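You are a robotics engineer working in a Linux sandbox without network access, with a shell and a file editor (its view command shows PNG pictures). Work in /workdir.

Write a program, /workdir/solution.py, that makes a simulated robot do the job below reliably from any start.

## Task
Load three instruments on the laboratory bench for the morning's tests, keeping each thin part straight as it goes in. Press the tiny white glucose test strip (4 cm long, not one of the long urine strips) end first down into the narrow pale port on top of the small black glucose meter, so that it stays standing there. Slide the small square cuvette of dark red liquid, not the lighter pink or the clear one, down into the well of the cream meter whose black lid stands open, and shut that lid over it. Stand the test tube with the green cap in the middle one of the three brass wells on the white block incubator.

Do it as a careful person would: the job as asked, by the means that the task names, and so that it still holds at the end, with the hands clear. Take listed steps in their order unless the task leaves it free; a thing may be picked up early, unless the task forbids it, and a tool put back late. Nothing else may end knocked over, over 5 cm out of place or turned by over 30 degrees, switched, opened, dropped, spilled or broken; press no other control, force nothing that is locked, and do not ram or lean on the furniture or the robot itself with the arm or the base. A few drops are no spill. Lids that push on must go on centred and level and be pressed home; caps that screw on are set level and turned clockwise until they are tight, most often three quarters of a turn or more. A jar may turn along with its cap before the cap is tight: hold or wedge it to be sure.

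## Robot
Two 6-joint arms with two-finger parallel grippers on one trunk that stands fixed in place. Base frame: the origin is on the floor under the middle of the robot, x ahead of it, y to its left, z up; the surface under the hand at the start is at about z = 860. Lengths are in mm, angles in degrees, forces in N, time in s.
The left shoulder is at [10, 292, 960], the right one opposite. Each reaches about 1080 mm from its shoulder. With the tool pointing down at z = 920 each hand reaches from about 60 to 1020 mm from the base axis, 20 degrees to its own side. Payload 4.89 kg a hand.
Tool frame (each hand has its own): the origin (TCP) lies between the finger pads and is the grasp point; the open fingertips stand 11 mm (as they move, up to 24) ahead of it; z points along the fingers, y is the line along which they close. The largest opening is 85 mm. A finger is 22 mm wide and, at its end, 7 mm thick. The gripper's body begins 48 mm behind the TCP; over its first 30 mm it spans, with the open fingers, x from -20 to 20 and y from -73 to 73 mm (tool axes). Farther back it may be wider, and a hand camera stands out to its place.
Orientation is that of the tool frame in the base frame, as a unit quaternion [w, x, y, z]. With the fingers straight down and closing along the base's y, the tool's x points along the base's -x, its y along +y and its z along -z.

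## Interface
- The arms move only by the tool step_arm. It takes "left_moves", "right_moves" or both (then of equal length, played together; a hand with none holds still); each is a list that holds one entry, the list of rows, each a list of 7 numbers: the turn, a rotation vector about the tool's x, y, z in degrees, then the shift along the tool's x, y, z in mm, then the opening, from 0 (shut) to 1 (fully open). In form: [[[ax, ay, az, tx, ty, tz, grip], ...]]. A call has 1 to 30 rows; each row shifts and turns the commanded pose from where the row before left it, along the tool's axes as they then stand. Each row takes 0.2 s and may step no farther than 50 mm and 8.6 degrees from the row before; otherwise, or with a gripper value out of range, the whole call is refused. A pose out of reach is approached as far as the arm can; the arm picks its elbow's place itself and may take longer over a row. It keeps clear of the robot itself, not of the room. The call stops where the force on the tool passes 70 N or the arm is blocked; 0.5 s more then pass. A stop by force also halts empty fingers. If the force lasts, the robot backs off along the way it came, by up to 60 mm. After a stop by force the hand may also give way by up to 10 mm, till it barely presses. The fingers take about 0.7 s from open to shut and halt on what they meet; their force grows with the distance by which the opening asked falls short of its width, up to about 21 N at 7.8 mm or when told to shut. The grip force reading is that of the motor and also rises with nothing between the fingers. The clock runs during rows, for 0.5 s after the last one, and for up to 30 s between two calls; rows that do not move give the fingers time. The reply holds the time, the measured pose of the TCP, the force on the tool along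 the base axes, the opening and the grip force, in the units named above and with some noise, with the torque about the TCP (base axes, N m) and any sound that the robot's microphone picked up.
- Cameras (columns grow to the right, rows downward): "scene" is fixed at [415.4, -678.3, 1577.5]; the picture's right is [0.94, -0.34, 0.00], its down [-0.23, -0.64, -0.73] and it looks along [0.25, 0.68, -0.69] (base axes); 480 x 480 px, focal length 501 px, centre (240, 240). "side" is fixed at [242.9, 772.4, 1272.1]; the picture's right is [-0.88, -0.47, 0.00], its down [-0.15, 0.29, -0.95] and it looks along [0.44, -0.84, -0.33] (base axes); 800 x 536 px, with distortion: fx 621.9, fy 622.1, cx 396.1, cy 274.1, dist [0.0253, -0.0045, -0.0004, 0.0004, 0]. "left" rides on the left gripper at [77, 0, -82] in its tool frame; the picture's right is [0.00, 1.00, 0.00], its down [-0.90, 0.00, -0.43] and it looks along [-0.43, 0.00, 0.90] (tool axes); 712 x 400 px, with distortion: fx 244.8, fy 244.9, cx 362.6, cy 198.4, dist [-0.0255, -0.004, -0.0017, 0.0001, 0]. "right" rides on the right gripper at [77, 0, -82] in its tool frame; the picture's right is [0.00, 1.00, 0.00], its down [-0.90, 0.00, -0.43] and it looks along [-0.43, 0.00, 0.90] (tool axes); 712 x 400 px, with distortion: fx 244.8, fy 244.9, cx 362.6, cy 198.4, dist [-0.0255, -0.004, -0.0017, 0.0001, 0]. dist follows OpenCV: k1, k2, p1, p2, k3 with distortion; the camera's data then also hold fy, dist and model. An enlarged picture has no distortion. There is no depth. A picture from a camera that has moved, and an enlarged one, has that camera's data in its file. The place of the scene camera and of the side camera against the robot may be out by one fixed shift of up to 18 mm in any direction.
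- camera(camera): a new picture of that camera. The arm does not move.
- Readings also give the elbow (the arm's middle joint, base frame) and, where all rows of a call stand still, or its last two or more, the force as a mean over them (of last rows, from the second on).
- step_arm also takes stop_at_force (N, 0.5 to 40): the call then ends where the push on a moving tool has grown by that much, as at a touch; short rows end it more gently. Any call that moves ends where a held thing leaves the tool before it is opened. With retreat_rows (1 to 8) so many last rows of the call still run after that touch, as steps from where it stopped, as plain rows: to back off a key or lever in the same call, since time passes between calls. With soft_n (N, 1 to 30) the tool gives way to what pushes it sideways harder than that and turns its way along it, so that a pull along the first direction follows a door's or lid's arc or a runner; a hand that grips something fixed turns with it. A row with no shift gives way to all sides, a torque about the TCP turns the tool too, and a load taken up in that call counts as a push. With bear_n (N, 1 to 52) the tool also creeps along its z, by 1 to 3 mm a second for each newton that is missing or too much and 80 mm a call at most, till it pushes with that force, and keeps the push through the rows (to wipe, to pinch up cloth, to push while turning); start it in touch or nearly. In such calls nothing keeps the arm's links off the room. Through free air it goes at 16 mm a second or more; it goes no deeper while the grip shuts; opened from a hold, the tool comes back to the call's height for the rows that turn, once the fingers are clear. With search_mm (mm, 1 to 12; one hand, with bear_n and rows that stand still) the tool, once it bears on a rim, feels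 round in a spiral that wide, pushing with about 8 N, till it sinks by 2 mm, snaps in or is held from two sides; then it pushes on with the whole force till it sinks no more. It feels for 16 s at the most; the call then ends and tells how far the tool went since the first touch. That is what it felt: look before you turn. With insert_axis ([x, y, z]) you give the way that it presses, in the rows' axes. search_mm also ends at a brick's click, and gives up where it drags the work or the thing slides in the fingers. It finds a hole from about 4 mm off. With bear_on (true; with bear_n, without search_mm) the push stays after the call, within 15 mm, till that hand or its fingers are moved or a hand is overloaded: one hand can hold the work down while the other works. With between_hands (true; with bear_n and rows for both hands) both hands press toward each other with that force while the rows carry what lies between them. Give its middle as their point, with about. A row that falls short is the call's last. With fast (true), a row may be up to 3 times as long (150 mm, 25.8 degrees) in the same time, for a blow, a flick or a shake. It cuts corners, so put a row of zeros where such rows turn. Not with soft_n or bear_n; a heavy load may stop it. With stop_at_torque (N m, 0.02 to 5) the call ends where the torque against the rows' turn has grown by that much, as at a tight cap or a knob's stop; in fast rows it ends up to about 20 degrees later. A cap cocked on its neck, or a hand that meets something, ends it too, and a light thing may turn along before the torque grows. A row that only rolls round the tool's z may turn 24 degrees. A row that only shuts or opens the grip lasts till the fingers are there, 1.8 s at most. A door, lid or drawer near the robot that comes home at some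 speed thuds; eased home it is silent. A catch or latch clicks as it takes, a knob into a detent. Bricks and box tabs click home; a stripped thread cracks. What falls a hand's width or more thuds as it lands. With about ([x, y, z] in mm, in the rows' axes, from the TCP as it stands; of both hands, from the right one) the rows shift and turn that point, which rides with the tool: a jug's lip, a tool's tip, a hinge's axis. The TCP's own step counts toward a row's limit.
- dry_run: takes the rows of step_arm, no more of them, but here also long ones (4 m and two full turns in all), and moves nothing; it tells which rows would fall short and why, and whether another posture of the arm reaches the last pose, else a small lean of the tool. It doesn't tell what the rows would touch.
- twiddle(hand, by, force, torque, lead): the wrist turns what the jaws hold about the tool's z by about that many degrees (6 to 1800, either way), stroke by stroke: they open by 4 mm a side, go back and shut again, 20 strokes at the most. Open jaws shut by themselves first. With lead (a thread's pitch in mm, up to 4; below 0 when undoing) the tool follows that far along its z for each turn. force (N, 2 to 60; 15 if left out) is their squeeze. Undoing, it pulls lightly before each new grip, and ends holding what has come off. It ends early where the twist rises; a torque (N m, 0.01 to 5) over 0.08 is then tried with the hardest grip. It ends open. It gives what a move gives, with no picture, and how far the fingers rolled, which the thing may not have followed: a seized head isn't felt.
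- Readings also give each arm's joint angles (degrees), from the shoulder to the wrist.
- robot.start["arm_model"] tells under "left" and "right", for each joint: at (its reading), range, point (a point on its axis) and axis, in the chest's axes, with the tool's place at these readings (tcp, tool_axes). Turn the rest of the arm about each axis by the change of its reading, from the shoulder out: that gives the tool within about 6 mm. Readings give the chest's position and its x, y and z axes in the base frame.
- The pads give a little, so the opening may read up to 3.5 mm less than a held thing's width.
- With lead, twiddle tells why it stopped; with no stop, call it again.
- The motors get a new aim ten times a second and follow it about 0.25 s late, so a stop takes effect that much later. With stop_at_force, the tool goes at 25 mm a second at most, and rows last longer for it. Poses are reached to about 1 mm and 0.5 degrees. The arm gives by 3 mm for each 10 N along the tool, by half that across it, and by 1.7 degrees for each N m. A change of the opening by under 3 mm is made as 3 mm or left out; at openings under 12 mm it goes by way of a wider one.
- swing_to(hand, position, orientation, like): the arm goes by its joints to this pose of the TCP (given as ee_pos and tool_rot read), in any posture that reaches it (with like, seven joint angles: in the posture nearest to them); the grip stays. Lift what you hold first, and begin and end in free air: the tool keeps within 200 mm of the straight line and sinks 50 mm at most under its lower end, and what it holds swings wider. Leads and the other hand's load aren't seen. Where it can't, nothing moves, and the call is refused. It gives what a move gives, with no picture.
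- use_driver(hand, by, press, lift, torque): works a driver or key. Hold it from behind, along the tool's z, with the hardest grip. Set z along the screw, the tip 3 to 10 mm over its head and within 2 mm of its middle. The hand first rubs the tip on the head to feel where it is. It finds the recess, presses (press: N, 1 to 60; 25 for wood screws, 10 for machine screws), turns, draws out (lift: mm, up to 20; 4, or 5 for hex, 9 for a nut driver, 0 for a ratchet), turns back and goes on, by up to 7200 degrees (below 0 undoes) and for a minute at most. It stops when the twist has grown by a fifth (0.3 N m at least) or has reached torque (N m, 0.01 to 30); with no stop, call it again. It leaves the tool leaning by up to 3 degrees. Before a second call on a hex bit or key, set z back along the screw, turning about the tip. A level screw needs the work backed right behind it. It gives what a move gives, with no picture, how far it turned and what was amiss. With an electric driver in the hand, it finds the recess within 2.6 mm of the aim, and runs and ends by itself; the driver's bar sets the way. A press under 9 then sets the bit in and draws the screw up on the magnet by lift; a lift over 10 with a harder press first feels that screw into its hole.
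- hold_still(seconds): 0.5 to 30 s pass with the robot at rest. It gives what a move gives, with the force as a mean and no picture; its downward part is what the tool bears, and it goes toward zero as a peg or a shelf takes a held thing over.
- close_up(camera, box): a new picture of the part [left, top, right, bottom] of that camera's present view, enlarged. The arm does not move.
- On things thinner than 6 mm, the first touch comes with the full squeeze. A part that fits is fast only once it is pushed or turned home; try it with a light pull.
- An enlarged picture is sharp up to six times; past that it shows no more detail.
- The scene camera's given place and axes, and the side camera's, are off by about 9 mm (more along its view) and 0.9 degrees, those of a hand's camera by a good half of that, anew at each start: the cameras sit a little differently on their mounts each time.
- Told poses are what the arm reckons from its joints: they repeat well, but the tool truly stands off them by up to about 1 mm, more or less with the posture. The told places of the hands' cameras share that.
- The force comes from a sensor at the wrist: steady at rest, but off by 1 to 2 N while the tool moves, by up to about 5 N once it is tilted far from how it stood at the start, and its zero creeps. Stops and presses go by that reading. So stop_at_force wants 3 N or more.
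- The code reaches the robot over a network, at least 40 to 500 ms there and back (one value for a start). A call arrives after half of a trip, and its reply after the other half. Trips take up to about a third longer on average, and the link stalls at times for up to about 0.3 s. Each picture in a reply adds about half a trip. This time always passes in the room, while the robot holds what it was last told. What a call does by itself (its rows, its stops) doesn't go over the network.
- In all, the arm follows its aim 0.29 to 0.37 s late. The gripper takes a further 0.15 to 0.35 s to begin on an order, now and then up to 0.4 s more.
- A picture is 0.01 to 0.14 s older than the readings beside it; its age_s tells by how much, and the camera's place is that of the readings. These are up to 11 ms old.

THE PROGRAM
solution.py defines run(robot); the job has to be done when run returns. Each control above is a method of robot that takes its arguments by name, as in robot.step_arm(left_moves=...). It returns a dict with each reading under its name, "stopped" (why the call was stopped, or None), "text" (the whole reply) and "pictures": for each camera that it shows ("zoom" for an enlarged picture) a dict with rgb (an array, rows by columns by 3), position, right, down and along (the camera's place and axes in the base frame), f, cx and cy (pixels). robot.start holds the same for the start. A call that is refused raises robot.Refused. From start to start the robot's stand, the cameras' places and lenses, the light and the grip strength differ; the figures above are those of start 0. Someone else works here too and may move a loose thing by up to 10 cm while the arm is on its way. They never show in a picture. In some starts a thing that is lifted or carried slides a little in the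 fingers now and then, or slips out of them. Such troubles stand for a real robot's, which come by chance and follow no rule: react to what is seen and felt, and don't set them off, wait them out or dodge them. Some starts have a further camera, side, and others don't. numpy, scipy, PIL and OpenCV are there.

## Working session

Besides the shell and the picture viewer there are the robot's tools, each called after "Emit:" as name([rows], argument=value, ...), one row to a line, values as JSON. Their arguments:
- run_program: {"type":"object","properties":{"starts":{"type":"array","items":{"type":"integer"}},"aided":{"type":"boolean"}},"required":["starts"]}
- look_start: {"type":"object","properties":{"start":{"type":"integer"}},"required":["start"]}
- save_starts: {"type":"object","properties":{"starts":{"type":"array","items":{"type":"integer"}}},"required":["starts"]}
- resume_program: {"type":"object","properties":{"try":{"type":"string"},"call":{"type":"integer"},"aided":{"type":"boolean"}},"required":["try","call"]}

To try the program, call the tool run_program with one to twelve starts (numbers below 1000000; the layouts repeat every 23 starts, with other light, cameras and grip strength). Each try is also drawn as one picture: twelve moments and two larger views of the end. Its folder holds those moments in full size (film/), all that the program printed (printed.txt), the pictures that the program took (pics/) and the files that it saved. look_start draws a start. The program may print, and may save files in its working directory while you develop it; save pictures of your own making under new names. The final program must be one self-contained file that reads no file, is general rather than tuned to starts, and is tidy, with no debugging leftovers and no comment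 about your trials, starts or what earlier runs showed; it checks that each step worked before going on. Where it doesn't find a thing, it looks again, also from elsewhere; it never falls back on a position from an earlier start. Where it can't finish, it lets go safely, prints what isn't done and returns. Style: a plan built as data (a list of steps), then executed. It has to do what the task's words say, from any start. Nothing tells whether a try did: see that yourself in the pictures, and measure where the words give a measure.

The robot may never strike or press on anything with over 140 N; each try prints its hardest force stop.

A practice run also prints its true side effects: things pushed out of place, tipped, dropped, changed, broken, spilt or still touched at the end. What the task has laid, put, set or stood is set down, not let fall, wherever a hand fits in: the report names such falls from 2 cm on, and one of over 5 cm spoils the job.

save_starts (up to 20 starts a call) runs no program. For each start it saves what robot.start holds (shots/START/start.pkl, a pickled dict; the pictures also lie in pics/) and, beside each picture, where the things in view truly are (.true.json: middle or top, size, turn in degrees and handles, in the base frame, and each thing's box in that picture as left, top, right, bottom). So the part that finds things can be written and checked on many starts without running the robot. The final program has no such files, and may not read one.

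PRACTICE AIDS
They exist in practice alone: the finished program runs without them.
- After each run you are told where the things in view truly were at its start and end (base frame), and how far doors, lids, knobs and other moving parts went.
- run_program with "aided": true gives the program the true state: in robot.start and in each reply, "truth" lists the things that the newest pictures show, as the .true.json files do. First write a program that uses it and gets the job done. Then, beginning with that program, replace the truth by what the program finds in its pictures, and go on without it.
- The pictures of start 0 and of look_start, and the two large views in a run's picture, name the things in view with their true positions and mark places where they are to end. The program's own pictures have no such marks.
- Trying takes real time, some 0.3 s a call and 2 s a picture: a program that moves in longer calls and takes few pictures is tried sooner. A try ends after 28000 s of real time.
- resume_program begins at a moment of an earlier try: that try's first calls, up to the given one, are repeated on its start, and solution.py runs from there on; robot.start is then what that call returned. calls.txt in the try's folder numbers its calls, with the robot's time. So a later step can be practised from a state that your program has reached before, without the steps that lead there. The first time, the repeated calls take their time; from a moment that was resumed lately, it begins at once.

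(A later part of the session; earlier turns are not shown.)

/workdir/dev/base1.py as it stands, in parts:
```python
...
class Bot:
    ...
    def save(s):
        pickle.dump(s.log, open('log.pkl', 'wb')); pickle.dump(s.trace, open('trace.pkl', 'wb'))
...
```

View /workdir/runs/055_start118/film.png

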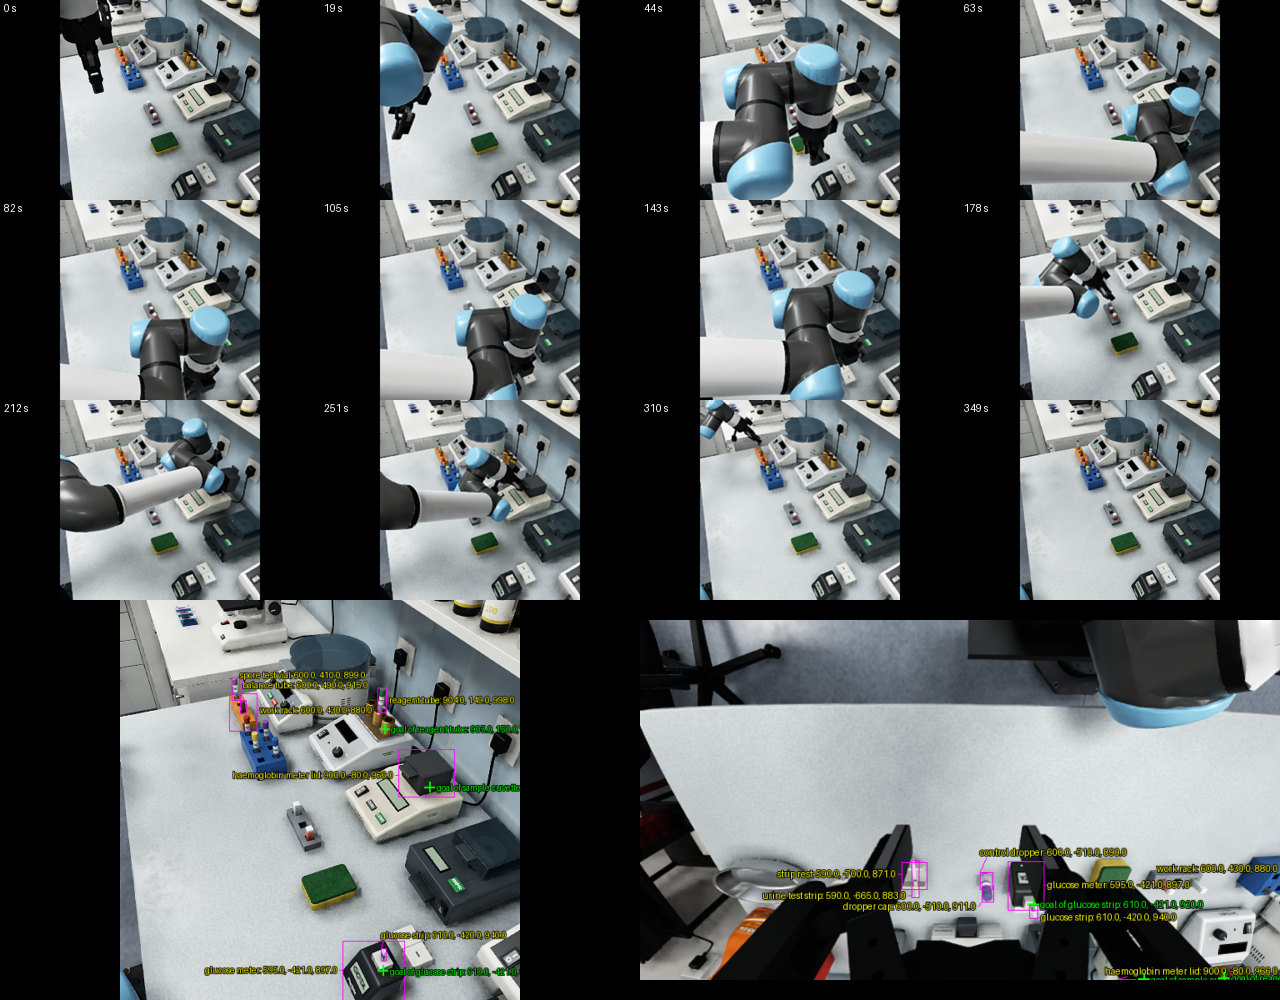

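View /workdir/runs/055_start122/film.png

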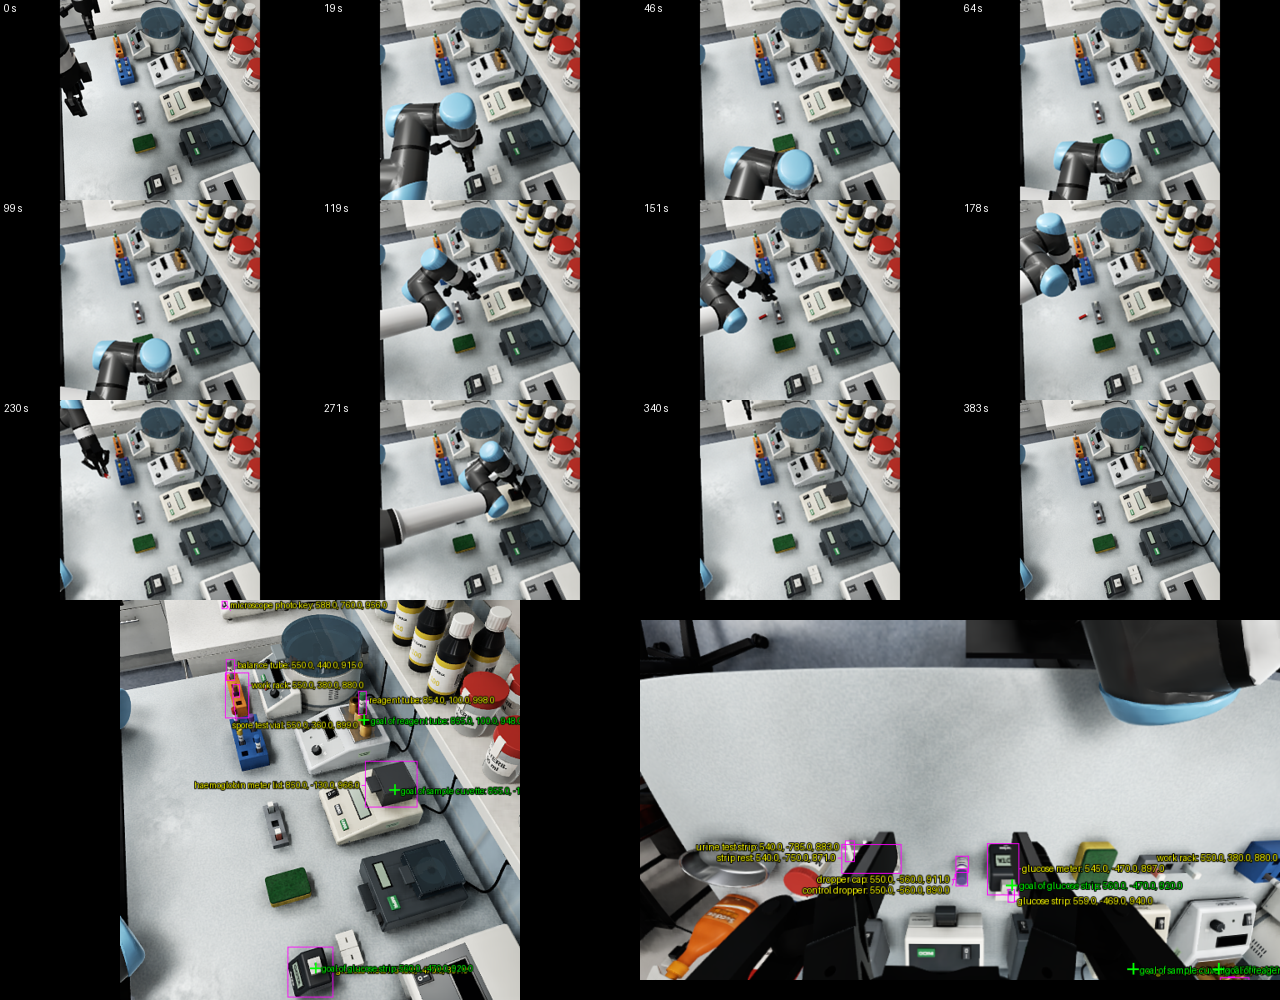

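```bash
cd /workdir && python3 - <<'E'
from PIL import Image, ImageDraw
def sheet(run, ids, out):
    W=320; cols=4; rows=(len(ids)+cols-1)//cols
    S=Image.new('RGB',(W*cols,W*rows))
    for k,i in enumerate(ids):
        im=Image.open(f'runs/{run}/pics/{i}.png').convert('RGB'); im.thumbnail((W,W))
        S.paste(im,((k%cols)*W,(k//cols)*W)); ImageDraw.Draw(S).text(((k%cols)*W+4,(k//cols)*W+4),i,fill=(255,255,0))
    S.save(out)
sheet('055_start118',[f'{i:03d}_zoom' for i in (48,52,55,63,67,70,74,81,82,89,90,101)],'dev/chk118.png')
sheet('055_start122',['120_zoom','129_zoom','135_zoom','149_right','161_zoom','197_zoom','201_zoom','210_zoom','220_zoom','223_zoom','248_zoom','306_zoom'],'dev/chk122.png')
E
sed -n 600,630p solution.py; sed -n 40,85p runs/055_start118/calls.txt | tr '\n' ';'
```

```text
    def own_side(self, left_pose):
        """This arm's counterpart of a pose of the left hand."""
        return left_pose if self.side == 'left' else mirrored(left_pose)

    def holds_lying(self):
        """Whether the load is only pinched with the fingertips, and so has to be carried gently."""
        return self.load is not None and self.load.form is not self.load.item

    def play(self, rows, **options):
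        """Plays rows; tells why they were stopped, or None. A lost load is a setback."""
        rows = [[*map(float, row), self.jaws] for row in rows]
        reply = self.robot.step_arm(**{f'{self.side}_moves': [rows]}, **options)
        self.read(reply)
        stopped = reply['stopped']
        if stopped:
            on_line = 'lies on' in stopped
            self.aim = pose(self.pose[:3, 3], rotation_vector(self.aim if on_line else self.pose))
        if self.load and ('left the tool' in (stopped or '') or self.opening < self.load.grip.width[0]):
            name, self.load = self.load.item.name, None
            raise Setback(f'{name} slipped out of the fingers')
        return stopped

    def move(self, goal, step=45.0, rest=1, guided=False, **options):
        """Goes straight to the goal; tells whether it got there without being stopped.

        Rows start from the robot's own aim, which is not told. The poses reached show
        where it is, unless the hand is guided by what it holds.
        """
        step, turn_step = (min(step, 12), 2.5) if self.holds_lying() else (step, 8)
        count = int(np.ceil(max(distance(self.aim, goal) / step, angle(self.aim, goal) / turn_step, 1)))
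40 60.9 s step_arm;41 63.4 s step_arm;42 63.7 s close_up;43 65.4 s step_arm;44 68.0 s step_arm;45 68.3 s close_up;46 70.3 s step_arm;47 72.5 s step_arm;48 74.4 s step_arm;49 76.6 s step_arm;50 78.4 s step_arm;51 78.7 s close_up;52 80.3 s step_arm;53 81.9 s step_arm;54 82.2 s close_up;55 84.2 s step_arm;56 85.8 s step_arm;57 86.1 s close_up;58 87.8 s step_arm;59 90.4 s step_arm;60 90.7 s close_up;61 92.9 s step_arm;62 95.2 s step_arm;63 96.4 s step_arm;64 98.4 s step_arm;65 98.7 s close_up;66 99.4 s close_up;67 101.8 s step_arm;68 103.2 s step_arm;69 105.0 s step_arm;70 106.8 s step_arm;71 108.3 s step_arm;72 108.7 s close_up;73 109.3 s close_up;74 111.7 s step_arm;75 113.1 s step_arm;76 114.9 s step_arm;77 134.3 s step_arm;78 135.8 s step_arm;79 137.6 s step_arm;80 139.3 s step_arm;81 140.9 s step_arm;82 141.2 s close_up;83 142.9 s step_arm;84 146.2 s step_arm;85 148.2 s step_arm;
```

View /workdir/dev/chk118.png

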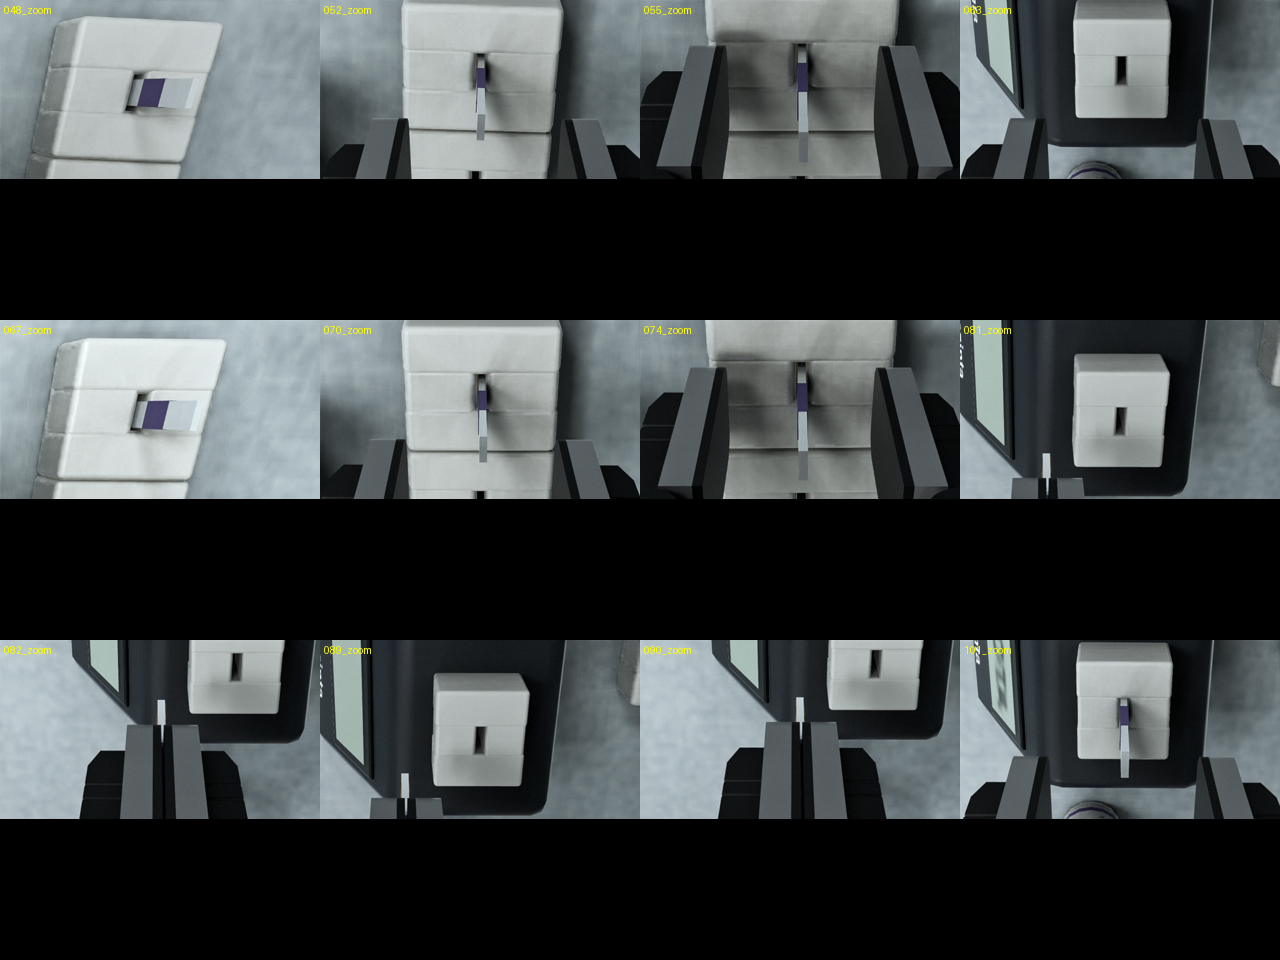

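View /workdir/dev/chk122.png

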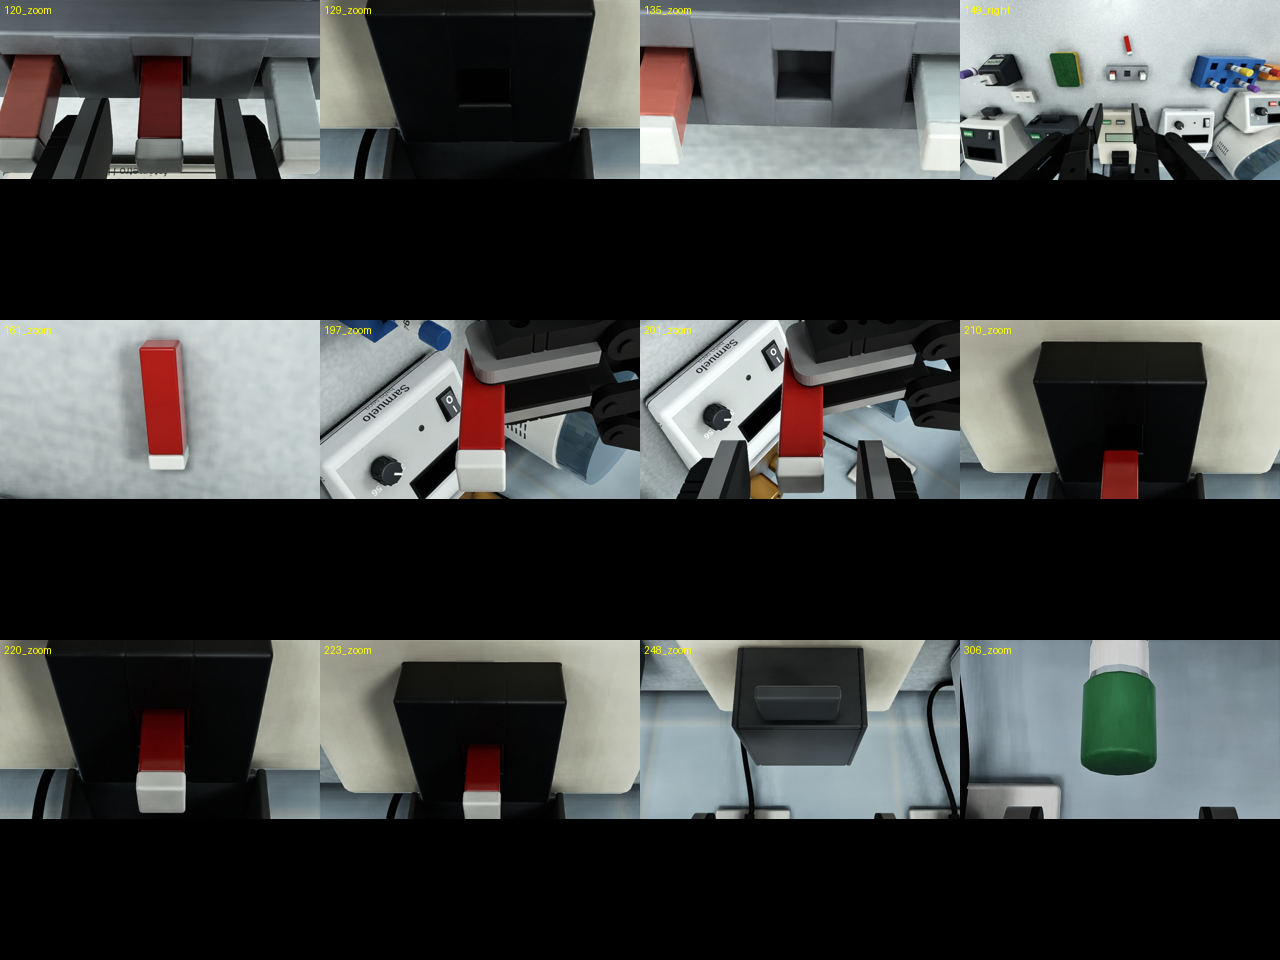

